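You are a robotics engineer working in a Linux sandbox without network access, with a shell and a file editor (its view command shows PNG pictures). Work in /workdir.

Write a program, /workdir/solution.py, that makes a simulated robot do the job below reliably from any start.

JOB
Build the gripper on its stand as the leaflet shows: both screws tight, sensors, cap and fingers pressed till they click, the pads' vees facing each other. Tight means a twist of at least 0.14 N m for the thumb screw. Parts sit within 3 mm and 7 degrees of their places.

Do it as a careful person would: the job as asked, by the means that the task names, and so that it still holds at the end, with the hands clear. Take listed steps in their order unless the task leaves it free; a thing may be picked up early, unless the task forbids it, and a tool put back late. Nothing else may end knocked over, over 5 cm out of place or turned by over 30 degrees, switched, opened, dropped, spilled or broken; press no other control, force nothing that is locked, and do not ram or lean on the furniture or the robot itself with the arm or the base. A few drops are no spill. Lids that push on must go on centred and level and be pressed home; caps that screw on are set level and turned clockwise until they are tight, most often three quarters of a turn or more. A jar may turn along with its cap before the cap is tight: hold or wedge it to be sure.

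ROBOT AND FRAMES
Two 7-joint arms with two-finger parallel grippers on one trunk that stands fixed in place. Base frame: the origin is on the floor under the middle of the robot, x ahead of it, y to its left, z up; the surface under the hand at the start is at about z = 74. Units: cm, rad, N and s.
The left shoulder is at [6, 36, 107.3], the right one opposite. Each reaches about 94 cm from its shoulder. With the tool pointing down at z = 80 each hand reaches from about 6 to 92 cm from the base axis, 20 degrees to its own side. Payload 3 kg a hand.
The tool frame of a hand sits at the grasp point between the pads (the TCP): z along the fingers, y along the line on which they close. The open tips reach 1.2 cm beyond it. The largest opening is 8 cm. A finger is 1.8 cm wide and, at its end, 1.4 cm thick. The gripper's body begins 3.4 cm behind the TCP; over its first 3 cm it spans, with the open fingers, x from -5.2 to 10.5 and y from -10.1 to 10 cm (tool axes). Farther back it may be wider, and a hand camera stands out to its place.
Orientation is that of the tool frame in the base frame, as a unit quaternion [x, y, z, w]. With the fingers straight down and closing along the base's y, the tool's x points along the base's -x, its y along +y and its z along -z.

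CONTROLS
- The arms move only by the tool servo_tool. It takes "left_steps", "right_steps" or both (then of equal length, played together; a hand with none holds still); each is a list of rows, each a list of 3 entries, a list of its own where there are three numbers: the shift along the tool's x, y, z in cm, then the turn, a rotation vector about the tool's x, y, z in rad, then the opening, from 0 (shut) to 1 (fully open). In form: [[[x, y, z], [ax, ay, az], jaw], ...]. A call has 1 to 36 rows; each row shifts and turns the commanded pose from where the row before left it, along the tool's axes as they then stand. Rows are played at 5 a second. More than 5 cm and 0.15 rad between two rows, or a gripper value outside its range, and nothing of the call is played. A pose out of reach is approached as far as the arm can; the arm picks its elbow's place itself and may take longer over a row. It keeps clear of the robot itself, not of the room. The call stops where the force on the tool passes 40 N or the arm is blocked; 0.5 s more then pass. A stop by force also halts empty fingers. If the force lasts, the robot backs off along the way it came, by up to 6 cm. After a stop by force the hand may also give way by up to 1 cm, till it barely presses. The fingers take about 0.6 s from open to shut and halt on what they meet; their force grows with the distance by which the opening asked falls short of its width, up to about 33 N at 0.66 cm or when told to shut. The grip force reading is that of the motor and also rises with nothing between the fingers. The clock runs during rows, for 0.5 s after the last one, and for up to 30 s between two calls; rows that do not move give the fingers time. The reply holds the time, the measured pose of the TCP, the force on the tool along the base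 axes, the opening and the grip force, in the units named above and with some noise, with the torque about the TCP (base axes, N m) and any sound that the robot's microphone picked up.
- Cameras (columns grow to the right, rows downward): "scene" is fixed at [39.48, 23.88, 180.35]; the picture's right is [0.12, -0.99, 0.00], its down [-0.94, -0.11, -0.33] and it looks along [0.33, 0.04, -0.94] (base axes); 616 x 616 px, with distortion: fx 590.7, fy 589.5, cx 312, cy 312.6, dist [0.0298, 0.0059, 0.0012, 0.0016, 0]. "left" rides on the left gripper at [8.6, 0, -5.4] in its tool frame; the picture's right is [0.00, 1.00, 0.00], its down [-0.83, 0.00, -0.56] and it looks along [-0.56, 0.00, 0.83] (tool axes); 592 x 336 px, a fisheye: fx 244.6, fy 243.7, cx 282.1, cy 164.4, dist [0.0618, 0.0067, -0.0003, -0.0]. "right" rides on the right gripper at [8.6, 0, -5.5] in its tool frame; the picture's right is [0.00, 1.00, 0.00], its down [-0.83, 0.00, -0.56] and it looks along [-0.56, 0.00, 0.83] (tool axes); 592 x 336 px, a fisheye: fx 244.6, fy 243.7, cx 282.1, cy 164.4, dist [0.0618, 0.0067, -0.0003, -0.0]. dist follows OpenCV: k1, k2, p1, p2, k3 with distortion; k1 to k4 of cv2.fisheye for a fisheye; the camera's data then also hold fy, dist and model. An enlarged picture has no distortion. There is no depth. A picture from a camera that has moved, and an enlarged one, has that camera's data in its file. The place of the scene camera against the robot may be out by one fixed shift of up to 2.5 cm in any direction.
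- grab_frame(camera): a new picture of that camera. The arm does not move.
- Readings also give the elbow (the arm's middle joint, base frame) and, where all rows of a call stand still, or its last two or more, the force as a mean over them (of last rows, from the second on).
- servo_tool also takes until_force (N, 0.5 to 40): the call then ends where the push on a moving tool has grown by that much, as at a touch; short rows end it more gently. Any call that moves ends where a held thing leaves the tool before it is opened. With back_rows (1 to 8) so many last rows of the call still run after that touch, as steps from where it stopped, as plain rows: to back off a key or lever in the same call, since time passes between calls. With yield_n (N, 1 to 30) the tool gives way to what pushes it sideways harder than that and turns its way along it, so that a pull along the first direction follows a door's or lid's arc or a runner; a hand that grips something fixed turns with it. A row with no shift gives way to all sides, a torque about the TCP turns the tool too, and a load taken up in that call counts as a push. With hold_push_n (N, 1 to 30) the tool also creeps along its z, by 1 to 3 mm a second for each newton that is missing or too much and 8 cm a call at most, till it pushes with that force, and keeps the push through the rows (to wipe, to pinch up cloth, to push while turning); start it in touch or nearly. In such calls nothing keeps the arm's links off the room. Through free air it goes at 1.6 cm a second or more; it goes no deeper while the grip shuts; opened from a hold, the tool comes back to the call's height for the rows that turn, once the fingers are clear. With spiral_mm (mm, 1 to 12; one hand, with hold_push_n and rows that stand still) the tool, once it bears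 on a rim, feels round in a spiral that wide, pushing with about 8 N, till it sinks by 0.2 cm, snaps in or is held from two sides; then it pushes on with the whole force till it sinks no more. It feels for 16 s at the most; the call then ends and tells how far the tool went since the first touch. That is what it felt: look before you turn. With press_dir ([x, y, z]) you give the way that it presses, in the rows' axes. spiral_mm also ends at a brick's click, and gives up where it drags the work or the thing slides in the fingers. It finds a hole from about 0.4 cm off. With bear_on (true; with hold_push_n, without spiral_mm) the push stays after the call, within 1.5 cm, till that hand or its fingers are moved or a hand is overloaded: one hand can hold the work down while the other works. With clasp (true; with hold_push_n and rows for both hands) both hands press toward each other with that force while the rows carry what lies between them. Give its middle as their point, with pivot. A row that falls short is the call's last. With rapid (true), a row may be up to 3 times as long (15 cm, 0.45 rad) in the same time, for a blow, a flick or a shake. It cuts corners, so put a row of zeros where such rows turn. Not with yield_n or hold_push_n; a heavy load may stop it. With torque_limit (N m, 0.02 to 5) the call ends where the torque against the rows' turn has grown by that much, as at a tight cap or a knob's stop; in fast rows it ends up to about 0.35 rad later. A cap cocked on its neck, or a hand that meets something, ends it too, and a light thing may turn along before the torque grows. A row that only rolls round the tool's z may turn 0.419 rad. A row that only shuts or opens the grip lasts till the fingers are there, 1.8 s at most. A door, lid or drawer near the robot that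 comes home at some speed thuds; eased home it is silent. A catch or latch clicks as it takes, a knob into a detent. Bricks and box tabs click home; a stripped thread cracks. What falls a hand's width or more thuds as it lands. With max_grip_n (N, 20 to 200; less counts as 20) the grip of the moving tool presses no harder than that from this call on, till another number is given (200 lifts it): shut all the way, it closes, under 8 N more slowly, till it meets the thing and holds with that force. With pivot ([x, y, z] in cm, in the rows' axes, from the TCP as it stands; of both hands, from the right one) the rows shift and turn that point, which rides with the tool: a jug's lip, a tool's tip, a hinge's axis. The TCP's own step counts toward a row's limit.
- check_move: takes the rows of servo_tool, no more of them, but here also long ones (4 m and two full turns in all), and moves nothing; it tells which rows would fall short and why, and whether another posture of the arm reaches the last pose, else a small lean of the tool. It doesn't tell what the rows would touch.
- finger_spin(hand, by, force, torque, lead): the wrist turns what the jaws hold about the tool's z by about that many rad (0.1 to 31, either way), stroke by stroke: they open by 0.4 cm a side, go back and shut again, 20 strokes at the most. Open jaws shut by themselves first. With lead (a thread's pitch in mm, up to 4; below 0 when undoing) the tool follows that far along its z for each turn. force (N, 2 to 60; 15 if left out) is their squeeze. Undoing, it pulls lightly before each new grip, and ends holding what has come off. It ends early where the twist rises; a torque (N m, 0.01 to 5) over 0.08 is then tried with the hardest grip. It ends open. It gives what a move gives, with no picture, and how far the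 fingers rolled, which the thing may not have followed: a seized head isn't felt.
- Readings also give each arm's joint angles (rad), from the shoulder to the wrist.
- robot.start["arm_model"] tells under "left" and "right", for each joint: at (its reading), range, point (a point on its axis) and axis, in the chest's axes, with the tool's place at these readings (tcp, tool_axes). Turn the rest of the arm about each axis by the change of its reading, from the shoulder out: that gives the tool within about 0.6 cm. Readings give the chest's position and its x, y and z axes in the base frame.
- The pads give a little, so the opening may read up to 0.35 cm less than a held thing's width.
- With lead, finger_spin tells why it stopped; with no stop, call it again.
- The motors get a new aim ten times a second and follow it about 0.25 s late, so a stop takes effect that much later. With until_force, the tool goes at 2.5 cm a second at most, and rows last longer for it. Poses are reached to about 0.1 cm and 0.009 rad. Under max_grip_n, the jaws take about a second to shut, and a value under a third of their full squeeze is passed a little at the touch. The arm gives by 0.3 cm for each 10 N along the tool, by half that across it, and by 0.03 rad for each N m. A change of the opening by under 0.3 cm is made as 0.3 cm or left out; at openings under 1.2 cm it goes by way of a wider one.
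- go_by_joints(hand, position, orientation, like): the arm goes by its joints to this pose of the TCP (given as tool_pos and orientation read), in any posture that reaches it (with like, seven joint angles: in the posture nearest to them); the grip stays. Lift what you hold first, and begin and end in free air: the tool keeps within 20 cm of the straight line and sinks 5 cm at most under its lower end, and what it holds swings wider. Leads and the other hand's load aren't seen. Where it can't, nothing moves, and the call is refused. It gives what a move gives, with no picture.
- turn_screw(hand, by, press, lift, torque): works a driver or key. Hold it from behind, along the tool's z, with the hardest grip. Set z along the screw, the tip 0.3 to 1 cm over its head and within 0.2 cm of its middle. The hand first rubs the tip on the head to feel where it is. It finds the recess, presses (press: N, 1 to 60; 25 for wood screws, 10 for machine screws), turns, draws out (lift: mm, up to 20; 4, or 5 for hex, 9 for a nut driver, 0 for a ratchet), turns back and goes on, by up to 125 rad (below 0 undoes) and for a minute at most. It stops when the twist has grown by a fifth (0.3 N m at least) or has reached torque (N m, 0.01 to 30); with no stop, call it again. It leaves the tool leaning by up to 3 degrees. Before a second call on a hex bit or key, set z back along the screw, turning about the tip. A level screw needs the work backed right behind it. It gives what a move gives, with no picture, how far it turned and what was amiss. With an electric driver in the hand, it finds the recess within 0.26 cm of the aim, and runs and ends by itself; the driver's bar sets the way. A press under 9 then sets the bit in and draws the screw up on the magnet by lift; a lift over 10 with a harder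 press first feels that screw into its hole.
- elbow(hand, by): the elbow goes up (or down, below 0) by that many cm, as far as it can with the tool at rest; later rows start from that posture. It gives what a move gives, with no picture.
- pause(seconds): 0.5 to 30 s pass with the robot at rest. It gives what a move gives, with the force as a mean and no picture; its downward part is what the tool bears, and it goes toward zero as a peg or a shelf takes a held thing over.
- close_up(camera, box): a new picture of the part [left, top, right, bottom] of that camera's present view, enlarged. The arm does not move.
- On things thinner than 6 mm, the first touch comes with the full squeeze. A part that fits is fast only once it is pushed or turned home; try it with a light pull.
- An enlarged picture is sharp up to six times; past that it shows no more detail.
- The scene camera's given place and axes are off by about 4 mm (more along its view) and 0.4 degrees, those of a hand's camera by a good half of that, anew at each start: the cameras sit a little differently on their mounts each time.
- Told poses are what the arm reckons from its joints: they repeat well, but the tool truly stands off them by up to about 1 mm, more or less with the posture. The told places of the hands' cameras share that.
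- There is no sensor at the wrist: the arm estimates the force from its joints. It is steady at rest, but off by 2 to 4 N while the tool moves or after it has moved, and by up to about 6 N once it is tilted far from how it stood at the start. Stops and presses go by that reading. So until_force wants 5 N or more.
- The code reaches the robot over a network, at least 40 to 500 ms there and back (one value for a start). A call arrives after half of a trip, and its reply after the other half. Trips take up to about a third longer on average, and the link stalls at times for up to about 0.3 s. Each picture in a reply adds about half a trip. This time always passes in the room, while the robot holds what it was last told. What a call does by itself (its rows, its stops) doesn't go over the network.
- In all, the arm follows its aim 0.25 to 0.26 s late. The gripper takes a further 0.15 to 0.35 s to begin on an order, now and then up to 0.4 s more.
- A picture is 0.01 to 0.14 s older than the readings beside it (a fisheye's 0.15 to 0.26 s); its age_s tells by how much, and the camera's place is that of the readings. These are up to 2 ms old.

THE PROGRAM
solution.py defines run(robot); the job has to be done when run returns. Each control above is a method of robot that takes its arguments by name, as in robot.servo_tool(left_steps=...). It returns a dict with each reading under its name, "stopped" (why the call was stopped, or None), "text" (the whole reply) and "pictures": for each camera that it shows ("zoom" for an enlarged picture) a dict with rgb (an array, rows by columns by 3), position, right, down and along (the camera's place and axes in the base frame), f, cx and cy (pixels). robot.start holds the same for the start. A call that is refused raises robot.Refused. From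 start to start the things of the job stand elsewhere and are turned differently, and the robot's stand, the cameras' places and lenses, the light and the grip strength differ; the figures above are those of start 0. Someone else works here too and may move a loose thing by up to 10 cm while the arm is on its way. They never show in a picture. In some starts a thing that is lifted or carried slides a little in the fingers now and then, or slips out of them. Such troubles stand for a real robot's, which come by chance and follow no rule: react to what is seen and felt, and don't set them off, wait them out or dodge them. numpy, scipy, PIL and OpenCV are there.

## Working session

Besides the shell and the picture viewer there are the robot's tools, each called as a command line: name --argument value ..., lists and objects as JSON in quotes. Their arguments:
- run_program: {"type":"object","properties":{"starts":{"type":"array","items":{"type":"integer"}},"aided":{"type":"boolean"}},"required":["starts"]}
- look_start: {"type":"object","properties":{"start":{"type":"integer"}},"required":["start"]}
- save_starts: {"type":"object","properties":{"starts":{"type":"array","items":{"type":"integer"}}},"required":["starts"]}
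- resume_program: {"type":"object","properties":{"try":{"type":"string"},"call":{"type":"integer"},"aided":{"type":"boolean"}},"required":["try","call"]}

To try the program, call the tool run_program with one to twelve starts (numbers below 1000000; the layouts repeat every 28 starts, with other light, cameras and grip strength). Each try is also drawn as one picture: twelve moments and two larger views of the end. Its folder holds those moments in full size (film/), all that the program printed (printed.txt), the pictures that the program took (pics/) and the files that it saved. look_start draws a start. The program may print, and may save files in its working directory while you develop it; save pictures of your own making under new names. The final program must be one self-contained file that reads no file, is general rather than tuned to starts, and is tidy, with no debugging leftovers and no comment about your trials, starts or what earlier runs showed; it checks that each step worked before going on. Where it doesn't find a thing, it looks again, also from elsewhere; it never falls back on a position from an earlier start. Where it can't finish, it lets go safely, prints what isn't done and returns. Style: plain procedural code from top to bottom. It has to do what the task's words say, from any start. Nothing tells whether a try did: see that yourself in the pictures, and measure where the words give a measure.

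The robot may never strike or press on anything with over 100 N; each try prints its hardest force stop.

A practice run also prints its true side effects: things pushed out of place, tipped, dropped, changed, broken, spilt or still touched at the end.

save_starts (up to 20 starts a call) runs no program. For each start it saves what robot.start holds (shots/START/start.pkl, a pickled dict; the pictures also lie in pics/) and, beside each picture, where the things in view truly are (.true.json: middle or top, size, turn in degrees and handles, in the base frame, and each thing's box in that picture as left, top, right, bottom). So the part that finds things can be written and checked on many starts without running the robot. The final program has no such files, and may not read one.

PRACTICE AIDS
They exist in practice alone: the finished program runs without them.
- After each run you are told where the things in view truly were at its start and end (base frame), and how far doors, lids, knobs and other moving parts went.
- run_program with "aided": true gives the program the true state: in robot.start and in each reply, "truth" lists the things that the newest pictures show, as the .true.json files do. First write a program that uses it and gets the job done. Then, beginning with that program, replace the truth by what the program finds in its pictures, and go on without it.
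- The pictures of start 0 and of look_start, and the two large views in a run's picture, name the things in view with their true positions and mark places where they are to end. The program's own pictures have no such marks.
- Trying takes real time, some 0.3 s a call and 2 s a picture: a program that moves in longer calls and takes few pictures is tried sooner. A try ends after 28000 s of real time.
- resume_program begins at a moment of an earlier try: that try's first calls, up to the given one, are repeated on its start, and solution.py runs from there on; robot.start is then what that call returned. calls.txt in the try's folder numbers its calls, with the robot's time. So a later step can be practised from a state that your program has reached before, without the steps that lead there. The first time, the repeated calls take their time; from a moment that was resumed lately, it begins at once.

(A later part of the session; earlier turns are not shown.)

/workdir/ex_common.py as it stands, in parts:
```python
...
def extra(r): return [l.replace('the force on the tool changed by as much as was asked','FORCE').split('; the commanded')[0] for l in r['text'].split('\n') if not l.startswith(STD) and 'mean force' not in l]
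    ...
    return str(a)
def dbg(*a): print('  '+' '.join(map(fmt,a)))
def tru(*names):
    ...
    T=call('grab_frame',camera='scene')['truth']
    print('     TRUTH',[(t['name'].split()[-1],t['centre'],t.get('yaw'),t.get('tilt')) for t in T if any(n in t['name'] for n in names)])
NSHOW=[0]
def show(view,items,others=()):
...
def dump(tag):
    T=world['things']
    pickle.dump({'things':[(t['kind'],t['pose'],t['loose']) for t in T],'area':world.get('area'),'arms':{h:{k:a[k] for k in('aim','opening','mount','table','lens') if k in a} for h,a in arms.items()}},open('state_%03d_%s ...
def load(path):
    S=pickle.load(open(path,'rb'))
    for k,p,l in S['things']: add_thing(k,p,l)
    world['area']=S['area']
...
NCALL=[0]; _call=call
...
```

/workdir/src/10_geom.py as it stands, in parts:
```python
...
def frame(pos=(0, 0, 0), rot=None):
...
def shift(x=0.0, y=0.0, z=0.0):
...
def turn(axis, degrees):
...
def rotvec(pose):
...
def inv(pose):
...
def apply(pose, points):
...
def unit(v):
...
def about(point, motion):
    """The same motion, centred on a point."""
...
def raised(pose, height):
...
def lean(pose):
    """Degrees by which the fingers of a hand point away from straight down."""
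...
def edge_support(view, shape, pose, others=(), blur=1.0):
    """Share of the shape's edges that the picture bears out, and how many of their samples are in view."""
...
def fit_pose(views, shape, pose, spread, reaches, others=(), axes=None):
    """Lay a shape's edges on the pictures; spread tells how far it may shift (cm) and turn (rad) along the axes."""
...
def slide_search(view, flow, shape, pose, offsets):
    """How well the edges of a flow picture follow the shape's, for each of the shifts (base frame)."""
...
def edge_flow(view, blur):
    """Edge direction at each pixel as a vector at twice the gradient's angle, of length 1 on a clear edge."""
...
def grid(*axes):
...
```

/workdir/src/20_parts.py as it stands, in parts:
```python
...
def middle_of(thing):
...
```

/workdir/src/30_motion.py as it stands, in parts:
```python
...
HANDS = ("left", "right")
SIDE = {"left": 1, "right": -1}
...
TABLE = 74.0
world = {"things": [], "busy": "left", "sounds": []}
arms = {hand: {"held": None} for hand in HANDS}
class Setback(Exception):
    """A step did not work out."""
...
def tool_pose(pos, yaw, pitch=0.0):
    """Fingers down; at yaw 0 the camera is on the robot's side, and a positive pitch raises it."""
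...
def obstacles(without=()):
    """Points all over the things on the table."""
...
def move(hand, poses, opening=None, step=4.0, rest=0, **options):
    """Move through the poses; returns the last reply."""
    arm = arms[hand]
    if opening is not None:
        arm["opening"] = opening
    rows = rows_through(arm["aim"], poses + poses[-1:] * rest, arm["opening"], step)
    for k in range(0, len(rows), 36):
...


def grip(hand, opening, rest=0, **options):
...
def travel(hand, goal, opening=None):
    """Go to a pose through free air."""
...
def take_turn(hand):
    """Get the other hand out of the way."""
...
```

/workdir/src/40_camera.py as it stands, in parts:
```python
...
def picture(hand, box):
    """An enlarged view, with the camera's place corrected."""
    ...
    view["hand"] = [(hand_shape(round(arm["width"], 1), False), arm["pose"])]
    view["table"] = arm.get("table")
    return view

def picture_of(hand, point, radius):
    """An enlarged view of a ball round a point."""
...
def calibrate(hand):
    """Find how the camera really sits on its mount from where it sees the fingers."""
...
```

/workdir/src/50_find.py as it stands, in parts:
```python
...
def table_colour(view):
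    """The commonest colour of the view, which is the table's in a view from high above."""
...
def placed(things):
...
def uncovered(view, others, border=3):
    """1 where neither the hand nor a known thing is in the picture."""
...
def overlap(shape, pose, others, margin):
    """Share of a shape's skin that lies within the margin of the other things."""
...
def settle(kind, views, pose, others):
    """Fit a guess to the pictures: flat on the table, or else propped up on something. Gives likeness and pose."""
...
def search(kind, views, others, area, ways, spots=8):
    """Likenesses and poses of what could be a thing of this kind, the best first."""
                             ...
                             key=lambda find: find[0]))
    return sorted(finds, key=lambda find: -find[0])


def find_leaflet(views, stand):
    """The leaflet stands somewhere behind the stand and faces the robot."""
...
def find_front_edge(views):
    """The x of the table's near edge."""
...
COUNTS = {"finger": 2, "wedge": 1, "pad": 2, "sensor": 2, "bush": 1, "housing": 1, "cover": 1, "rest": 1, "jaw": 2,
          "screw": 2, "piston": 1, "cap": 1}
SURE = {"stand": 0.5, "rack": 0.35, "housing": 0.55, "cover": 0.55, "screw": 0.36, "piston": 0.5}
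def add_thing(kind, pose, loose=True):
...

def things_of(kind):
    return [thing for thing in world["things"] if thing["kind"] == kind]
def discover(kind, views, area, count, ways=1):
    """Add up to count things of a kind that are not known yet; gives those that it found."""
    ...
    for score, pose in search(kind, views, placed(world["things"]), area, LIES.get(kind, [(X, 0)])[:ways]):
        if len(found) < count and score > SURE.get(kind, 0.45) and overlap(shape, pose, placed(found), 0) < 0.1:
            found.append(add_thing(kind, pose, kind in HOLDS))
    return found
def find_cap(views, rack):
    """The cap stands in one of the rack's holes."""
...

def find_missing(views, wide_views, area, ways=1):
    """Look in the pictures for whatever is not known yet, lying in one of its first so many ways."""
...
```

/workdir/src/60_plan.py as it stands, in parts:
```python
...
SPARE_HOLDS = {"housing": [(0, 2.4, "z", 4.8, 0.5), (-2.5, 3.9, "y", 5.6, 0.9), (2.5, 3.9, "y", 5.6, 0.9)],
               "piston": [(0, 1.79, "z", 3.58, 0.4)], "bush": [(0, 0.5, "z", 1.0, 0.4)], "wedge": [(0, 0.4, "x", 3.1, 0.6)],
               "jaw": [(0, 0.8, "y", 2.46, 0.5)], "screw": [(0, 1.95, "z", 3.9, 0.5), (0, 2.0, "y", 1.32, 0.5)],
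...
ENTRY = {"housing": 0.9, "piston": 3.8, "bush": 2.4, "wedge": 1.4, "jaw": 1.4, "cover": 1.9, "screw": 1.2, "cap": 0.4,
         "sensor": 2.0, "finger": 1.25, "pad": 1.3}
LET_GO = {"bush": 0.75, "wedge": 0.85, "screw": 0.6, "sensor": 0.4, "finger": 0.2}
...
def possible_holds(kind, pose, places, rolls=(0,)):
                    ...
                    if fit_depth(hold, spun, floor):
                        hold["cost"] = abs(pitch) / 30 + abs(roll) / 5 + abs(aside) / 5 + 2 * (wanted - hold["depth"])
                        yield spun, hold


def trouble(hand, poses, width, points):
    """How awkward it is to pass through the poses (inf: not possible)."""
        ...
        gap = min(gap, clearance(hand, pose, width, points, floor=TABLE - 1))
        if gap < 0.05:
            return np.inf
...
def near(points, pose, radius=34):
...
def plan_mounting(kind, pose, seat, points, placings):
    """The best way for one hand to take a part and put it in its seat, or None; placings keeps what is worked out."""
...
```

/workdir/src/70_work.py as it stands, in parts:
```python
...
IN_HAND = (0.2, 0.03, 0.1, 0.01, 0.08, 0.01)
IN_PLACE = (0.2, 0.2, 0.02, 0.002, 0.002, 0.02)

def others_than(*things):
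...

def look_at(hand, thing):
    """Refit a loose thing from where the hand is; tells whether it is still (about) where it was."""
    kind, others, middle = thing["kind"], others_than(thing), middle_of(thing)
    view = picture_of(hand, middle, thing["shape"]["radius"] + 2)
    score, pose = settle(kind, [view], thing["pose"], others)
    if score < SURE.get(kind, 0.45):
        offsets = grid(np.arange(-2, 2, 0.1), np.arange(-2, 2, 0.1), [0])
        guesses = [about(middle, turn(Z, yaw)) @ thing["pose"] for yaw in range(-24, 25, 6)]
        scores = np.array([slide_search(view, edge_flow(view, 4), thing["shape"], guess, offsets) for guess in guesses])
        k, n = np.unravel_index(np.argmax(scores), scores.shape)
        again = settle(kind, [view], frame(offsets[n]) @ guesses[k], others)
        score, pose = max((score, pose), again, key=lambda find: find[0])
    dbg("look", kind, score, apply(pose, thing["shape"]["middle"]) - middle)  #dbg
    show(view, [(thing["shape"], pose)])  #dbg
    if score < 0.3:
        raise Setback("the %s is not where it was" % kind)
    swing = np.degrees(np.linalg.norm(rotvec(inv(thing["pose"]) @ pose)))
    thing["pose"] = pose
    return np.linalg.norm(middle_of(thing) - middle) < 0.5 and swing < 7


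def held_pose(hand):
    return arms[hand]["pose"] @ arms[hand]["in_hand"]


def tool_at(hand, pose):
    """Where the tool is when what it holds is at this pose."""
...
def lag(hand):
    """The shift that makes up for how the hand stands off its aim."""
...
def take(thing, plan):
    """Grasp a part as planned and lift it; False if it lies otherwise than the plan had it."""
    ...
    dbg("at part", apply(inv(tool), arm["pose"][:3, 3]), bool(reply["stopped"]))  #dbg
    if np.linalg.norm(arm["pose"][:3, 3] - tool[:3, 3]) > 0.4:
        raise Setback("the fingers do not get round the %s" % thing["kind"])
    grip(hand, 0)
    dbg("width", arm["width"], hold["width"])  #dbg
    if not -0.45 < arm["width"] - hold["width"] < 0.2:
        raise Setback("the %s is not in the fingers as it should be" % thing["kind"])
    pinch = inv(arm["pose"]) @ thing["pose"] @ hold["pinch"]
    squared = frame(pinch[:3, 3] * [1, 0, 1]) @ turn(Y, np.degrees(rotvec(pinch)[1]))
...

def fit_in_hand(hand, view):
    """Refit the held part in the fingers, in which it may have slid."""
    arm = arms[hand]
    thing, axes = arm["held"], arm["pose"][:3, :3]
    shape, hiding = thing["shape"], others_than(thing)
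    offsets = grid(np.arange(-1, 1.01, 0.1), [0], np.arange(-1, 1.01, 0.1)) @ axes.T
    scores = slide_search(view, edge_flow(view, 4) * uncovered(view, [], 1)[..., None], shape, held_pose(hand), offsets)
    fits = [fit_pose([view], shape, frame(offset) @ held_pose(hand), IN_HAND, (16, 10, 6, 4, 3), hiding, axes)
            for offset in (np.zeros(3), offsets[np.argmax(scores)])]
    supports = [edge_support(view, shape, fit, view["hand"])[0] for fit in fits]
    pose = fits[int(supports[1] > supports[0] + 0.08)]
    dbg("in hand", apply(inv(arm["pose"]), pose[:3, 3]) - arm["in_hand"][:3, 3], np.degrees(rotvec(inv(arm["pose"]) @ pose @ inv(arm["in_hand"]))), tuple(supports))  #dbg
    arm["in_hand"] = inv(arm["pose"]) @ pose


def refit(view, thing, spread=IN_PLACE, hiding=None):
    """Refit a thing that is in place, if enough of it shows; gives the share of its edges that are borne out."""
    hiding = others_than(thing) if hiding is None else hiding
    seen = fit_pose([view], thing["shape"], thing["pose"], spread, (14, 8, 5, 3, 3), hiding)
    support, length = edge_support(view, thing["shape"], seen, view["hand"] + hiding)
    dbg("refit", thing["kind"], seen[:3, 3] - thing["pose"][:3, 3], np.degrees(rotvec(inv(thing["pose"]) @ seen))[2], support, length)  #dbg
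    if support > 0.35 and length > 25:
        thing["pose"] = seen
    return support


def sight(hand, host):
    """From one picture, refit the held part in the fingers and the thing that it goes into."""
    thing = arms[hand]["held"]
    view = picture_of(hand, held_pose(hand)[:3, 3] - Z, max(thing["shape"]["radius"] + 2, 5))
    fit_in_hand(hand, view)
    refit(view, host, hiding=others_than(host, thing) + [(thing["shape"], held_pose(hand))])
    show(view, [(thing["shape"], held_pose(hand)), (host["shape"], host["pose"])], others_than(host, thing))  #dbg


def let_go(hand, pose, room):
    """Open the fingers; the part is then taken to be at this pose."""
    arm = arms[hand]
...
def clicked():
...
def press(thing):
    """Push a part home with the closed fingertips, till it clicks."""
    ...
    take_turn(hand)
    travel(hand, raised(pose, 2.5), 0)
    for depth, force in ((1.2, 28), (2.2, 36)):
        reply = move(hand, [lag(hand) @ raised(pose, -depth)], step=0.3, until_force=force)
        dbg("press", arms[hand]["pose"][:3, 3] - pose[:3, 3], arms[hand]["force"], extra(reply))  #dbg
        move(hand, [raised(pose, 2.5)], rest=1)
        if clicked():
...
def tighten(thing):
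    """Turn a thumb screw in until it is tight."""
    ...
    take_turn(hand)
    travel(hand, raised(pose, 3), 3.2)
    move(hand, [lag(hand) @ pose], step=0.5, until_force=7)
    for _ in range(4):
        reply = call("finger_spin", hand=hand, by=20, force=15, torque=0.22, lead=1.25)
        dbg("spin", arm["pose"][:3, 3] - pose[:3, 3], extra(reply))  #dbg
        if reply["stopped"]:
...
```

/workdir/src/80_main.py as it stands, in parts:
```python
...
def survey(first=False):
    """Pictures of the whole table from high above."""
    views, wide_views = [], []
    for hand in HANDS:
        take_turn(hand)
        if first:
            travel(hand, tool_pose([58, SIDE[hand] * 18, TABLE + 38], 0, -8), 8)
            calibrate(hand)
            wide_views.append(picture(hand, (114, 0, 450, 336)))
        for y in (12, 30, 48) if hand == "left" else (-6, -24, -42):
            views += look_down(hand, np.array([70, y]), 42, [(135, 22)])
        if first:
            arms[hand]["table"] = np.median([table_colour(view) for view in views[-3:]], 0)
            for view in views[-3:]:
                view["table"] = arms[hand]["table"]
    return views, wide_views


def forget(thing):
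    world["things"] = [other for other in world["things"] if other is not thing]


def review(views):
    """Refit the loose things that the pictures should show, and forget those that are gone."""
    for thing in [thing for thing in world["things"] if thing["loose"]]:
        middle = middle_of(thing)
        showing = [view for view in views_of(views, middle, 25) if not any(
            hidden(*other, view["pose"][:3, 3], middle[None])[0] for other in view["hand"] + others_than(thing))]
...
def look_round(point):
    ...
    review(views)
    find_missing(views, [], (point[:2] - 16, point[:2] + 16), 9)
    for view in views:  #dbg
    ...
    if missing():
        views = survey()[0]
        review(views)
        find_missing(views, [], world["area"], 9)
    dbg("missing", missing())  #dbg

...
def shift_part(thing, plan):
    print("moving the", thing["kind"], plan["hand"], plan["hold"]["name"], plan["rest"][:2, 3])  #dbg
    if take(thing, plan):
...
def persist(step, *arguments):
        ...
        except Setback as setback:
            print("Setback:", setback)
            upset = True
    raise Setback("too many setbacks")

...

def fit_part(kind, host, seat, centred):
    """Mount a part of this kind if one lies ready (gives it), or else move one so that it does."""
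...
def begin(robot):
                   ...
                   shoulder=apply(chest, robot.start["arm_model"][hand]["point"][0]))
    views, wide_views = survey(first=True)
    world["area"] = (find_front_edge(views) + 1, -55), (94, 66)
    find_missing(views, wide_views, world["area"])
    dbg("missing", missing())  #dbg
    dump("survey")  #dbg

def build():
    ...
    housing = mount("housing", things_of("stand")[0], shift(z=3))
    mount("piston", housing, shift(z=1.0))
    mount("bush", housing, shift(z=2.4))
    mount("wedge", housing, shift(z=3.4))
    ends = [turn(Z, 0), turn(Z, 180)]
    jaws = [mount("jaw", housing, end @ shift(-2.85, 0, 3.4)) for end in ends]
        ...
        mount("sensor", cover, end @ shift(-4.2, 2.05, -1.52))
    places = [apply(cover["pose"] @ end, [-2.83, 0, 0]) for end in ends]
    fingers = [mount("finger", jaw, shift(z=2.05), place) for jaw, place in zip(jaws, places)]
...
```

View /workdir/pics/m0.png

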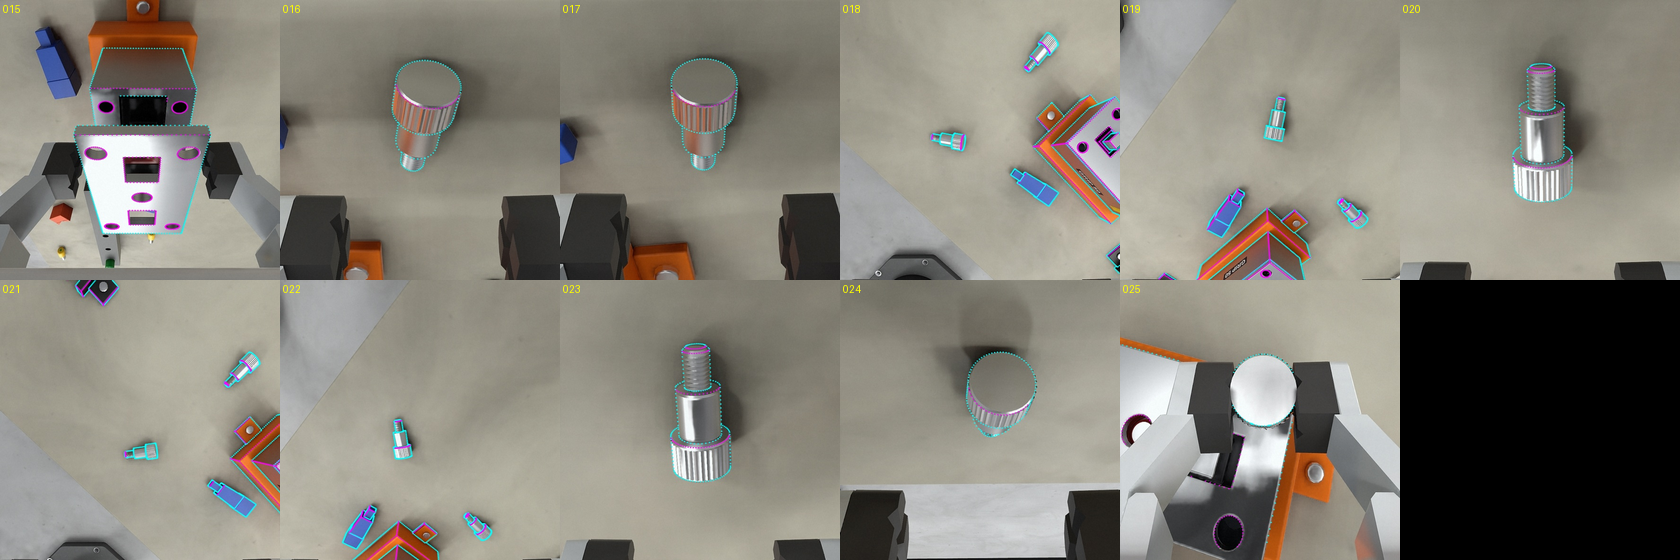

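```bash
cd /workdir && cat > ed.py <<'E'
def sub(f,a,b):
    f='/workdir/src/'+f if '/' not in f and f[0].isdigit() else f
    s=open(f).read(); assert a in s,(f,a); open(f,'w').write(s.replace(a,b,1))
def redef(f,name,new):
    """replace a top-level function"""
    import re
    f='/workdir/src/'+f
    s=open(f).read(); m=re.search(r'^def %s\(.*?(?=^\S|\Z)'%name,s[:],re.S|re.M); assert m,name
    a=m.start(); m2=re.search(r'\n\n\n(?=\S)',s[a:]); b=a+m2.start()+1 if m2 else len(s)
    open(f,'w').write(s[:a]+new.strip('\n')+'\n'+s[b:] if new.strip() else s[:a]+s[b+2:])
E
python3 - <<'E'
import sys; sys.path.insert(0,'/workdir')
from ed import *
sub('60_plan.py',' "wedge": [(0, 0.4, "x", 3.1, 0.6)],','')
sub('60_plan.py','''+ 2 * (wanted - hold["depth"])
''','''+ 2 * (wanted - hold["depth"])
                        hold["cost"] += 1.5 * world["bad holds"].count((kind, *hold["name"][:3]))
''')
sub('30_motion.py','"sounds": []}','"sounds": [], "bad holds": [], "mirages": [], "surveys": 0}')
sub('50_find.py','''        if len(found) < count and score > SURE.get(kind, 0.45) and overlap(shape, pose, placed(found), 0) < 0.1:
''','''        if len(found) < count and score > SURE.get(kind, 0.45) and overlap(shape, pose, placed(found), 0) < 0.1:
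''')
sub('50_find.py','''    return sorted(finds, key=lambda find: -find[0])
''','''    mirages = [place for other, place in world["mirages"] if other == kind]
    finds = [(score - 0.1 * sum(np.linalg.norm(apply(pose, shape["middle"]) - place) < 1.5 for place in mirages), pose)
             for score, pose in finds]
    return sorted(finds, key=lambda find: -find[0])
''')
redef('50_find.py','find_missing','''
def find_missing(views, area, ways=1):
    """Look in the pictures for the things not known yet, lying in one of their first so many ways."""
    area = np.maximum(area[0], world["area"][0]), np.minimum(area[1], world["area"][1])
    if not things_of("rack"):
        discover("rack", views, area, 1)
    if things_of("rack") and not things_of("cap"):
        find_cap(views, things_of("rack")[0])
    for kind, count in COUNTS.items():
        if len(things_of(kind)) < count:
            discover(kind, views, area, count - len(things_of(kind)), ways)
''')
f='70_work.py'
redef(f,'look_at','''
def look_at(hand, thing):
    """Refit a loose thing from where the hand is; tells whether it is still (about) where it was."""
    kind, others, middle = thing["kind"], others_than(thing), middle_of(thing)
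    view = picture_of(hand, middle, thing["shape"]["radius"] + 2)
    finds = [settle(kind, [view], thing["pose"], others)]
    if finds[0][0] < 0.6 or kind == "jaw":
        offsets = grid(np.arange(-2, 2, 0.1), np.arange(-2, 2, 0.1), [0])
        for about_turn in (0, 180):
            guesses = [about(middle, turn(Z, about_turn + yaw)) @ thing["pose"] for yaw in range(-24, 25, 6)]
            scores = np.array([slide_search(view, edge_flow(view, 4), thing["shape"], pose, offsets) for pose in guesses])
            k, n = np.unravel_index(np.argmax(scores), scores.shape)
            score, pose = settle(kind, [view], frame(offsets[n]) @ guesses[k], others)
            finds.append((score - 0.03, pose))
    score, pose = max(finds, key=lambda find: find[0])
    dbg("look", kind, tuple(f[0] for f in finds), apply(pose, thing["shape"]["middle"]) - middle)  #dbg
    show(view, [(thing["shape"], pose)])  #dbg
    if score < 0.8 * SURE.get(kind, 0.5):
        world["mirages"].append((kind, middle))
        forget(thing)
        raise Setback("the %s is not where it was" % kind)
    swing = np.degrees(np.linalg.norm(rotvec(inv(thing["pose"]) @ pose)))
    thing["pose"] = pose
    return np.linalg.norm(middle_of(thing) - middle) < 0.5 and swing < 7
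''')
sub(f,'''    if np.linalg.norm(arm["pose"][:3, 3] - tool[:3, 3]) > 0.4:
        raise Setback("the fingers do not get round the %s" % thing["kind"])
    grip(hand, 0)
    dbg("width", arm["width"], hold["width"])  #dbg
    if not -0.45 < arm["width"] - hold["width"] < 0.2:
        raise Setback("the %s is not in the fingers as it should be" % thing["kind"])
''','''    if np.linalg.norm(arm["pose"][:3, 3] - tool[:3, 3]) < 0.4:
        grip(hand, 0)
    dbg("width", arm["width"], hold["width"])  #dbg
    if not -0.4 < arm["width"] - hold["width"] < 0.2:
        world["bad holds"].append((thing["kind"], *hold["name"][:3]))
        raise Setback("the fingers did not get hold of the %s" % thing["kind"])
''')
redef(f,'fit_in_hand','''
def fit_in_hand(hand, view):
    """Refit the held part in the fingers, in which it may have slid or swivelled."""
    arm = arms[hand]
    thing, tool, before = arm["held"], arm["pose"], held_pose(hand)
    shape, hiding = thing["shape"], others_than(thing)
    offsets = grid(np.arange(-1, 1.01, 0.1), [0], np.arange(-1, 1.01, 0.1)) @ tool[:3, :3].T
    guesses = [about(apply(tool, 0.7 * Z), turn(tool[:3, 1], swivel)) @ before for swivel in range(-48, 49, 8)]
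    flow = edge_flow(view, 4) * uncovered(view, [], 1)[..., None]
    scores = np.array([slide_search(view, flow, shape, guess, offsets) for guess in guesses])
    k, n = np.unravel_index(np.argmax(scores), scores.shape)
    fits = [fit_pose([view], shape, guess, IN_HAND, (16, 10, 6, 4, 3), hiding, tool[:3, :3])
            for guess in (before, frame(offsets[n]) @ guesses[k])]
    supports = [edge_support(view, shape, fit, view["hand"])[0] for fit in fits]
    pose = fits[int(supports[1] > supports[0] + 0.1)]
    # A small change of distance from the camera is less sure than where the part was taken.
    middle = apply(before, shape["middle"])
    slid, ray = apply(pose, shape["middle"]) - middle, unit(middle - view["pose"][:3, 3])
    dbg("in hand", slid @ tool[:3, :3], "ray", slid @ ray, np.degrees(rotvec(inv(tool) @ pose @ inv(arm["in_hand"])))[1], tuple(supports))  #dbg
    if abs(slid @ ray) < 0.35 and np.linalg.norm(np.cross(slid, ray)) < 0.15 and shape["radius"] < 3:
        pose = frame(-(slid @ ray) * ray) @ pose
    arm["in_hand"] = inv(tool) @ pose
    return max(supports)
''')
redef(f,'refit','''
def refit(view, thing, spread, hiding):
    """The pose of a thing in the picture (as it was, if too little of it shows), and how well that is borne out."""
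    seen = fit_pose([view], thing["shape"], thing["pose"], spread, (12, 8, 5, 3, 3), hiding)
    support, length = edge_support(view, thing["shape"], seen, view["hand"] + hiding)
    dbg("refit", thing["kind"], seen[:3, 3] - thing["pose"][:3, 3], np.degrees(rotvec(inv(thing["pose"]) @ seen))[2], support, length)  #dbg
    return (seen, support) if support > 0.35 and length > 15 else (thing["pose"], 0)


def align(view, host, load=()):
    """Lay the gripper, as far as it is built, on the picture, and then the part of it that is worked on."""
    built = [thing for thing in world["things"] if thing.get("built")]
    body = (things_of("cover") + things_of("housing") + things_of("stand"))
    body = next(thing for thing in body if not thing["loose"])
    change = refit(view, body, BODY_PLAY, others_than(body, *load) + placed(load))[0] @ inv(body["pose"])
    for thing in built or [body]:
        thing["pose"] = change @ thing["pose"]
    if host is not body:
        host["pose"] = refit(view, host, PART_PLAY, others_than(host, *load) + placed(load))[0]
''')
redef(f,'sight','''
def sight(hand, host):
    """From one picture, refit the held part in the fingers and the thing that it goes into."""
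    thing = arms[hand]["held"]
    view = picture_of(hand, held_pose(hand)[:3, 3] - Z, 7.5 if lean(arms[hand]["pose"]) > 45 else
                      max(thing["shape"]["radius"] + 2, 5))
    fit_in_hand(hand, view)
    thing["pose"] = held_pose(hand)
    align(view, host, [thing])
    show(view, [(thing["shape"], held_pose(hand)), (host["shape"], host["pose"])], others_than(host, thing))  #dbg
''')
sub(f,'IN_PLACE = (0.2, 0.2, 0.02, 0.002, 0.002, 0.02)','BODY_PLAY = (0.2, 0.2, 0.02, 0.002, 0.002, 0.02)\nPART_PLAY = (0.15, 0.15, 0.005, 0.002, 0.002, 0.02)')
redef(f,'put_in','''
def put_in(hand, host, seat, centre):
    """Lower the held part into its seat (given in the frame of its host) and let go.
    Where the host has play, centre() gives the point to bring the two to before that."""
    arm = arms[hand]
    thing = arm["held"]
    kind = thing["kind"]
    entry, drop = ENTRY[kind], LET_GO.get(kind, 0)
    deep = drop + (0.15 if kind in ("bush", "wedge", "cap") else 0.35)

    def aim(height):
        return tool_at(hand, raised(host["pose"] @ seat, height))

    def offset():
        return held_pose(hand)[:3, 3] - (host["pose"] @ seat)[:3, 3]

    travel(hand, aim(entry + 1.2))
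    for miss in (0, 0.15, -0.15):
        world["sounds"] = []
        sight(hand, host)
        way = [aim(height) for height in (drop + 0.2, entry + 0.4)]
        if trouble(hand, way, arm["width"], near(obstacles([thing]), way[0]), -0.1) == np.inf:
            raise Setback("the %s sits too badly in the fingers" % kind)
        aside = frame(miss * unit((arm["pose"][:3, 0] - arm["pose"][:3, 2]) * [1, 1, 0]))
        move(hand, [aside @ lag(hand) @ aim(entry + 0.4)], rest=1)
        dbg("entry", offset())  #dbg
        bottom = aside @ lag(hand) @ aim(drop - 0.2 * (lean(arm["aim"]) < 45))
        reply = move(hand, [bottom], step=0.4, rest=1, until_force=7)
        dbg("down", offset(), arm["force"], extra(reply))  #dbg
        home = offset()[2] < deep and kind != "cap"
        if not home and (kind != "bush" or offset()[2] < 1.5):
            reply = move(hand, [arm["aim"]], rest=3, hold_push_n=22 if kind == "cap" else 8, spiral_mm=4,
                         press_dir=(-arm["aim"][2, :3]).tolist())
            dbg("spiral", offset(), arm["force"], extra(reply))  #dbg
            home = offset()[2] < deep + 0.25 * (kind == "screw" and "sank" in (reply["stopped"] or "")) or clicked()
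        if home:
            break
        move(hand, [raised(arm["aim"], entry + 1.2 - offset()[2]), aim(entry + 1.2)], step=0.5, rest=1)
    else:
        raise Setback("the %s does not go in" % kind)
    if centre:
        way = (centre() - held_pose(hand)[:3, 3]) * [1, 1, 0]
        if np.linalg.norm(way) > 0.12:
            move(hand, [frame(way + 0.05 * Z) @ arm["pose"]], step=0.2, rest=2)
        dbg("centred", way, held_pose(hand)[:3, 3] - centre(), arm["force"])  #dbg
        host["pose"] = frame((centre() - (host["pose"] @ seat)[:3, 3]) * [1, 1, 0]) @ host["pose"]
    let_go(hand, host["pose"] @ seat, 0.9)
    thing.update(loose=False, built=True)
    move(hand, [raised(arm["aim"], entry + 2)], step=1.5)
    tru(kind)  #dbg


def confirm(hand, thing, rise=0.0):
    """See from where the hand is, or else from right above, that a part sits in its seat (or up to rise above it)."""
    for again in (False, True):
        if again:
            look_down(hand, middle_of(thing), 24, [(135, 15), (90, 15), (45, 15), (0, 15)])
        view = picture_of(hand, middle_of(thing), 6)
        align(view, thing)
        standing = dict(thing, pose=raised(thing["pose"], rise))
        pose, support = refit(view, standing, (0.15, 0.15, 0.03, 0.03, 0.03, 0.03), others_than(thing))
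        show(view, [(thing["shape"], pose)], others_than(thing))  #dbg
        if support > 0.35 and np.linalg.norm(apply(pose - standing["pose"], thing["shape"]["middle"])) < 0.4:
            return
    forget(thing)
    raise Setback("the %s is not in its seat" % thing["kind"])
''')
sub(f,'''    travel(hand, raised(pose, 2.5), 0)
''','''    travel(hand, raised(pose, 2.5), 0)
    confirm(hand, thing, 0.1)
    pose = frame(apply(thing["pose"], Z * thing["shape"]["size"][2]) - top) @ pose
    travel(hand, raised(pose, 2.5), 0)
''')
sub(f,'''    travel(hand, raised(pose, 3), 3.2)
''','''    travel(hand, raised(pose, 3), 3.2)
    confirm(hand, thing, 0.7)
    pose = frame(apply(thing["pose"], 4.8 * Z), pose[:3, :3])
    travel(hand, raised(pose, 3), 3.2)
''')
sub(f,'force=15,','force=30,')
sub('60_plan.py','def trouble(hand, poses, width, points):','def trouble(hand, poses, width, points, least=0.05):')
sub('60_plan.py','if gap < 0.05:','if gap < least:')
sub('30_motion.py','''    arm = arms[hand]
    width = arm["width"] if opening is None''','''    arm = arms[hand]
    if np.abs(goal - arm["aim"]).max() < 1e-6 and opening in (None, arm["opening"]):
        return
    width = arm["width"] if opening is None''')
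f='80_main.py'
redef(f,'survey','''
def survey():
    """Pictures of the whole table from high above, each time from somewhat elsewhere."""
    x, distance, yaw, pitch = [(70, 42, 135, 22), (74, 34, 60, 8), (66, 34, 160, 10), (76, 34, 10, 12)][world["surveys"] % 4]
    world["surveys"] += 1
    views = []
    for hand in sorted(HANDS, key=lambda hand: hand != world["busy"]):
        for y in (12, 30, 48) if hand == "left" else (-6, -24, -42):
            views += look_down(hand, np.array([x, y]), distance, [(yaw, pitch), (135, 22), (90, 22)])
    return views
''')
redef(f,'forget','')
sub('50_find.py','''def things_of(kind):''','''def forget(thing):
    world["things"] = [other for other in world["things"] if other is not thing]


def things_of(kind):''')
sub(f,'find_missing(views, [], (point','find_missing(views, (point')
sub(f,'''        views = survey()[0]
        review(views)
        find_missing(views, [], world["area"], 9)
''','''        views = survey()
        review(views)
        find_missing(views, world["area"], 9)
''')
sub(f,'''    views, wide_views = survey(first=True)
    world["area"] = (find_front_edge(views) + 1, -55), (94, 66)
    find_missing(views, wide_views, world["area"])
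    dbg("missing", missing())  #dbg
''','''    wide_views = []
    for hand, arm in arms.items():
        take_turn(hand)
        travel(hand, tool_pose([58, SIDE[hand] * 18, TABLE + 38], 0, -8), 8)
        calibrate(hand)
        wide_views.append(picture(hand, (114, 0, 450, 336)))
    views = survey()
    for hand, arm in arms.items():
        own = [view for view in views if view["camera"] == hand]
        arm["table"] = np.median([table_colour(view) for view in own], 0)
        for view in own:
            view["table"] = arm["table"]
    front = find_front_edge(views)
    while not discover("stand", views, ((front + 1, -55), (94, 66)), 1):
        if world["surveys"] > 3:
            raise Setback("the stand is not to be seen")
        views = survey()
    stand = things_of("stand")[0]["pose"]
    add_thing("leaflet", find_leaflet(wide_views, stand), False)
    world["area"] = np.array([front + 0.5, stand[1, 3] - 58]), stand[:2, 3] + [21, 58]
    find_missing(views, world["area"])
    dbg("missing", missing())  #dbg
    if missing():
        find_missing(survey(), world["area"], 9)
''')
sub('40_camera.py','''    view["table"] = arm.get("table")
''','''    view["camera"], view["table"] = hand, arm.get("table")
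''')
redef(f,'fit_part','''
def fit_part(kind, host, seat, centre):
    """Mount a part of this kind if one lies ready (gives it), or else move one so that it does."""
    parts = [thing for thing in things_of(kind) if thing["loose"]]
    if not parts:
        raise Setback("no %s is to be seen" % kind)
    goal = host["pose"] @ seat
    plan, thing = cheapest([(plan_mounting(kind, part["pose"], goal, obstacles([part]), {}), part) for part in parts])
    if not plan:
        return move_aside(parts, np.zeros((0, 3)), goal)
    dbg(">>", kind, plan["hand"], plan["hold"]["name"])  #dbg
    if take(thing, plan):
        put_in(plan["hand"], host, inv(host["pose"]) @ plan["goal"], centre)
        thing["pose"] = host["pose"] @ seat
        if kind == "screw":
            tighten(thing)
        elif kind in ("cap", "sensor", "finger") and not clicked():
            press(thing)
        else:
            confirm(plan["hand"], thing)
        return thing
''')
redef(f,'mount','''
def mount(kind, host, seat, centre=None):
    thing = persist(fit_part, kind, host, seat, centre)
    dump(kind)  #dbg
    return thing
''')
sub(f,'''    mount("piston", housing, shift(z=1.0))
    mount("bush", housing, shift(z=2.4))
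    mount("wedge", housing, shift(z=3.4))
''','''    piston = mount("piston", housing, shift(z=1.0))
    mount("bush", piston, shift(z=1.4))
    mount("wedge", piston, shift(z=2.4))
''')
sub(f,'places = [apply(cover["pose"] @ end, [-2.83, 0, 0]) for end in ends]','places = [lambda end=end: apply(cover["pose"] @ end, [-2.83, 0, 0]) for end in ends]')
sub(f,'print("moving the",','dbg(">> moving the",')
sub(f,'''            print("Setback:", setback)
''','''            print("Setback:", setback)
            dbg("!! SETBACK", str(setback), arms[world["busy"]]["pose"][:3, 3])  #dbg
''')
sub('/workdir/ex_common.py',"def dbg(*a): print('  '+' '.join(map(fmt,a)))","def dbg(*a): open('log.txt','a').write('%d:%d '%(NCALL[0],NSHOW[0]+1)+' '.join(map(fmt,a)).replace('0.','.').replace('stopped in row','row')+'\\n')")
sub('/workdir/ex_common.py',"print('     TRUTH',","dbg('TRUTH',")
sub('/workdir/ex_common.py',"(t['kind'],t['pose'],t['loose']) for","(t['kind'],t['pose'],t['loose'],t.get('built')) for")
sub('/workdir/ex_common.py',"for k,p,l in S['things']: add_thing(k,p,l)","for k,p,l,b in S['things']: add_thing(k,p,l)['built']=b")
E
sed -i "s/a\[k\] for k in('aim','opening','mount','table','lens') if k in a/a[k] for k in('aim','opening','mount','table','lens') if k in a/; s/'fingers rolled/'rolled/" ex_common.py
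python3 - <<'E'
s=open('/workdir/ex_common.py').read()
s=s.replace(".replace('stopped in row','row')",".replace('stopped in row','row').replace('it sank and bears again, or is held from two sides','SANK').replace('tool went since the first touch','went').replace('the twist at the wrist rose to the torque asked for','TIGHT')")
open('/workdir/ex_common.py','w').write(s)
E
cat > res.py <<'E'
import sys,glob,re,os
# summary of runs: setbacks per start
for d in sorted(glob.glob('/workdir/runs/%s_*'%sys.argv[1]),key=lambda d:int(d.split('start')[1])):
    L=open(d+'/log.txt').read().split('\n') if os.path.exists(d+'/log.txt') else []
    last=''; out=[]
    for l in L:
        if '>>' in l: last=l.split('>> ')[1].split(' (')[0]
        if '!!' in l: out.append('%s<%s> %s'%(l.split()[0],last,l.split('SETBACK ')[1][:70]))
    print(os.path.basename(d),'spirals',sum(' spiral' in l for l in L),'|',open(d+'/printed.txt').read().strip().split('\n')[-1][:100])
    for o in out[:int(sys.argv[2]) if len(sys.argv)>2 else 6]: print('    ',o)
E
./build.sh ex_common.py
```

```text
(no output)
```

run_program --starts '[0,1,2,3]'

```text
start 0: the program ran to its end; ended at 757 s after 281 calls; force stops 1, the hardest at 43 N; side effects: none; picture: runs/021_start0/film.png
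truly, at the start (base frame, cm): gripper housing middle [81.6, 56.0, 76.4], turned -125.0 degrees; steel piston middle [78.2, 12.5, 75.8], turned 32.0 degrees; brass bush middle [71.6, 36.9, 74.5], turned -73.0 degrees; red wedge middle [81.0, 19.4, 74.6], turned 98.0 degrees; base jaw middle [74.3, 6.9, 75.6], turned -61.0 degrees; orange vee pad middle [59.2, -7.1, 74.9], turned 48.0 degrees; base jaw middle [81.9, -2.9, 75.6], turned 73.0 degrees; orange vee pad middle [55.9, -13.7, 74.9], turned -59.0 degrees; cover plate middle [65.5, 51.6, 74.2], turned -71.0 degrees; blue finger middle [60.1, 13.1, 74.9], turned -140.0 degrees; blue finger middle [73.3, -14.1, 74.9], turned -70.0 degrees; thumb screw middle [80.4, 38.2, 74.7], turned 122.0 degrees; yellow sensor middle [57.5, 27.2, 74.6], turned 30.0 degrees; thumb screw middle [64.5, 18.2, 74.8], turned -64.0 degrees; yellow sensor middle [80.4, 6.8, 74.6], turned 68.0 degrees; grease cap middle [66.7, -11.0, 77.0], turned -90.0 degrees
truly, at the end (base frame, cm): gripper housing middle [72.0, 25.0, 79.4], turned 89.0 degrees; steel piston middle [72.0, 24.9, 79.8], turned 145.0 degrees; brass bush middle [72.0, 24.9, 79.9], turned -150.0 degrees; red wedge middle [72.0, 25.0, 81.0], turned 89.0 degrees; base jaw middle [71.9, 22.1, 82.0], turned -91.0 degrees; orange vee pad middle [59.2, -7.1, 74.9], turned 48.0 degrees; base jaw middle [72.1, 27.9, 82.0], turned 89.0 degrees; orange vee pad middle [55.9, -13.7, 74.9], turned -59.0 degrees; cover plate middle [72.0, 24.9, 82.0], turned 89.0 degrees; blue finger middle [60.1, 13.1, 74.9], turned -140.0 degrees; blue finger middle [73.3, -14.1, 74.9], turned -70.0 degrees; thumb screw middle [68.0, 14.7, 75.9], turned -26.0 degrees; yellow sensor middle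 [57.5, 27.2, 74.6], turned 30.0 degrees; thumb screw middle [74.0, 20.7, 83.0], turned 77.0 degrees; yellow sensor middle [80.4, 6.8, 74.6], turned 68.0 degrees; grease cap middle [66.7, -11.0, 77.0], turned -90.0 degrees
Setback: the bush is not where it was
Setback: no free way for the right hand
Setback: no free way for the right hand
Setback: no free way for the right hand
Setback: no free way for the right hand
Setback: no free way for the right hand
Setback: no screw is to be seen
Setback: no screw is to be seen
Setback: no screw is to be seen
Setback: no screw is to be seen
Setback: no screw is to be seen
Setback: no screw is to be seen
Setback: no screw is to be seen
Setback: no screw is to be seen
Setback: no screw is to be seen
Setback: no screw is to be seen
Setback: no screw is to be seen
Setback: no screw is to be seen
Not finished: too many setbacks

start 1: the program crashed; ended at 432 s after 190 calls; force stops 0; side effects: none; picture: runs/021_start1/film.png
truly, at the start (base frame, cm): gripper housing middle [79.7, 35.1, 76.4], turned 114.0 degrees; steel piston middle [70.7, 43.9, 75.8], turned 44.0 degrees; brass bush middle [60.9, 21.5, 74.5], turned -83.0 degrees; red wedge middle [88.2, 23.5, 74.6], turned -122.0 degrees; base jaw middle [64.1, 6.8, 75.6], turned -56.0 degrees; orange vee pad middle [62.2, -2.9, 74.9], turned -139.0 degrees; base jaw middle [63.3, 14.6, 75.6], turned 165.0 degrees; orange vee pad middle [65.1, -7.8, 74.9], turned 123.0 degrees; cover plate middle [82.0, 49.9, 74.2], turned -76.0 degrees; blue finger middle [69.8, 18.2, 74.9], turned 102.0 degrees; blue finger middle [80.2, -5.2, 74.9], turned -37.0 degrees; thumb screw middle [69.1, 25.3, 74.7], turned 43.0 degrees; yellow sensor middle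 [78.9, -16.4, 74.6], turned -89.0 degrees; thumb screw middle [80.4, 28.4, 74.7], turned 134.0 degrees; yellow sensor middle [62.0, -24.2, 74.6], turned -92.0 degrees; grease cap middle [71.7, -21.0, 77.0], turned -90.0 degrees
truly, at the end (base frame, cm): gripper housing middle [77.0, 15.0, 79.4], turned 90.0 degrees; steel piston middle [76.9, 15.1, 79.8], turned -144.0 degrees; brass bush middle [76.9, 15.0, 79.9], turned 83.0 degrees; red wedge middle [77.0, 15.1, 81.0], turned -90.0 degrees; base jaw middle [77.0, 12.1, 82.0], turned -90.0 degrees; orange vee pad middle [62.2, -2.9, 74.9], turned -139.0 degrees; base jaw middle [77.0, 17.9, 82.0], turned 90.0 degrees; orange vee pad middle [65.1, -7.8, 74.9], turned 123.0 degrees; cover plate middle [77.0, 15.1, 82.0], turned 90.0 degrees; blue finger middle [69.8, 18.2, 74.9], turned 102.0 degrees; blue finger middle [80.2, -5.2, 74.9], turned -37.0 degrees; thumb screw middle [79.0, 10.8, 83.7], turned -79.0 degrees; yellow sensor middle [78.9, -16.4, 74.6], turned -89.0 degrees; thumb screw middle [80.4, 28.4, 74.8], turned 132.0 degrees; yellow sensor middle [62.0, -24.2, 74.6], turned -92.0 degrees; grease cap middle [71.7, -21.0, 77.0], turned -90.0 degrees
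Setback: the screw is not in its seat
Setback: no free way for the right hand
Setback: no free way for the right hand
Setback: no free way for the right hand
Setback: no free way for the right hand
Setback: no free way for the right hand
Setback: no free way for the right hand
Setback: no free way for the right hand
Setback: no free way for the right hand
Setback: no free way for the right hand
Setback: no free way for the right hand
Setback: no free way for the right hand
Not finished: too many setbacks
Traceback (most recent call last):
  File "solution.py", line 1636, in run
    park(hand)
    ~~~~^^^^^^
  File "solution.py", line 590, in park
    travel(hand, place)
    ~~~~~~^^^^^^^^^^^^^
  File "solution.py", line 580, in travel
    reply = move(hand, find_path(hand, goal, width), opening, 2.0 if arm["held"] else 4.0, rest=1)
                       ~~~~~~~~~^^^^^^^^^^^^^^^^^^^
  File "solution.py", line 571, in find_path
    raise Setback("no free way for the %s hand" % hand)
<run_path>.Setback: no free way for the right hand

start 2: the program ran to its end; ended at 246 s after 96 calls; force stops 0; side effects: none; picture: runs/021_start2/film.png
truly, at the start (base frame, cm): gripper housing middle [73.6, 35.1, 76.4], turned -84.0 degrees; steel piston middle [65.2, 22.7, 75.8], turned 76.0 degrees; brass bush middle [84.9, 26.1, 74.5], turned -102.0 degrees; red wedge middle [88.8, 41.5, 74.6], turned 82.0 degrees; base jaw middle [86.1, 1.1, 75.6], turned -112.0 degrees; orange vee pad middle [78.3, -14.6, 74.9], turned 73.0 degrees; base jaw middle [63.1, -4.5, 75.6], turned 33.0 degrees; orange vee pad middle [60.9, -15.4, 74.9], turned 31.0 degrees; cover plate middle [64.6, 48.6, 74.2], turned -88.0 degrees; blue finger middle [65.8, 6.2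, 74.9], turned -153.0 degrees; blue finger middle [64.8, 16.4, 74.9], turned -111.0 degrees; thumb screw middle [83.2, -20.4, 74.7], turned -168.0 degrees; yellow sensor middle [65.5, -26.7, 74.6], turned -119.0 degrees; thumb screw middle [87.3, 5.1, 74.8], turned -167.0 degrees; yellow sensor middle [59.9, -23.7, 74.6], turned 85.0 degrees; grease cap middle [71.7, -21.0, 77.0], turned -90.0 degrees
truly, at the end (base frame, cm): gripper housing middle [73.6, 35.1, 76.4], turned -84.0 degrees; steel piston middle [65.2, 22.7, 75.8], turned 76.0 degrees; brass bush middle [84.9, 26.1, 74.5], turned -102.0 degrees; red wedge middle [88.8, 41.5, 74.6], turned 82.0 degrees; base jaw middle [86.1, 1.1, 75.6], turned -112.0 degrees; orange vee pad middle [78.3, -14.6, 74.9], turned 73.0 degrees; base jaw middle [63.1, -4.5, 75.6], turned 33.0 degrees; orange vee pad middle [60.9, -15.4, 74.9], turned 31.0 degrees; cover plate middle [64.6, 48.6, 74.2], turned -88.0 degrees; blue finger middle [65.8, 6.2, 74.9], turned -153.0 degrees; blue finger middle [64.8, 16.4, 74.9], turned -111.0 degrees; thumb screw middle [83.2, -20.4, 74.7], turned -168.0 degrees; yellow sensor middle [65.5, -26.7, 74.6], turned -119.0 degrees; thumb screw middle [87.3, 5.1, 74.8], turned -167.0 degrees; yellow sensor middle [59.9, -23.7, 74.6], turned 85.0 degrees; grease cap middle [71.7, -21.0, 77.0], turned -90.0 degrees
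Setback: the screw cannot be taken
Setback: the screw cannot be taken
Setback: the screw cannot be taken
Setback: the screw cannot be taken
Setback: the screw cannot be taken
Setback: the screw cannot be taken
Setback: the screw cannot be taken
Setback: the screw cannot be taken
Setback: the screw cannot be taken
Setback: the screw cannot be taken
Setback: the screw cannot be taken
Setback: the screw cannot be taken
Not finished: too many setbacks

start 3: the program ran to its end; ended at 858 s after 272 calls; force stops 0; side effects: none; picture: runs/021_start3/film.png
truly, at the start (base frame, cm): gripper housing middle [58.5, 19.0, 76.4], turned 82.0 degrees; steel piston middle [67.7, 23.9, 75.8], turned -62.0 degrees; brass bush middle [74.2, 24.9, 74.5], turned -154.0 degrees; red wedge middle [67.1, 28.4, 74.6], turned 5.0 degrees; base jaw middle [74.1, -26.9, 75.6], turned 104.0 degrees; orange vee pad middle [63.5, 1.5, 74.9], turned -154.0 degrees; base jaw middle [74.1, -5.2, 75.6], turned 58.0 degrees; orange vee pad middle [57.1, -29.1, 74.9], turned -22.0 degrees; cover plate middle [71.4, 45.5, 75.4], turned -72.0 degrees; blue finger middle [81.1, 18.0, 74.9], turned 99.0 degrees; blue finger middle [86.7, -22.7, 74.9], turned -54.0 degrees; thumb screw middle [81.0, -7.4, 74.8], turned -150.0 degrees; yellow sensor middle [68.2, -34.4, 74.6], turned 5.0 degrees; thumb screw middle [61.8, -24.0, 74.8], turned -57.0 degrees; yellow sensor middle [60.2, 8.4, 74.6], turned 124.0 degrees; grease cap middle [66.7, -26.0, 77.0], turned -90.0 degrees
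truly, at the end (base frame, cm): gripper housing middle [72.0, 10.0, 79.4], turned -89.0 degrees; steel piston middle [72.0, 10.0, 79.8], turned 58.0 degrees; brass bush middle [72.0, 10.0, 79.9], turned -5.0 degrees; red wedge middle [72.1, 10.1, 81.0], turned -90.0 degrees; base jaw middle [72.1, 7.0, 82.0], turned -89.0 degrees; orange vee pad middle [63.5, 1.5, 74.9], turned -154.0 degrees; base jaw middle [72.0, 12.9, 82.0], turned 91.0 degrees; orange vee pad middle [57.1, -29.1, 74.9], turned -22.0 degrees; cover plate middle [72.1, 10.0, 82.0], turned 90.0 degrees; blue finger middle [81.1, 18.0, 74.9], turned 99.0 degrees; blue finger middle [86.7, -22.7, 74.9], turned -54.0 degrees; thumb screw middle [74.1, 5.8, 83.0], turned 45.0 degrees; yellow sensor middle [68.2, -34.4, 74.6], turned 5.0 degrees; thumb screw middle [71.9, 5.4, 84.2], turned -157.0 degrees; yellow sensor middle [60.2, 8.4, 74.6], turned 124.0 degrees; grease cap middle [66.7, -26.0, 77.0], turned -90.0 degrees
Setback: the cover slipped out of the fingers
Setback: the cover slipped out of the fingers
Setback: the screw does not get tight
Setback: the screw is not in its seat
Setback: the screw cannot be taken
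Setback: the screw cannot be taken
Setback: the screw cannot be taken
Setback: the screw cannot be taken
Setback: the screw cannot be taken
Setback: the screw cannot be taken
Setback: the screw cannot be taken
Setback: the screw cannot be taken
Not finished: too many setbacks
```

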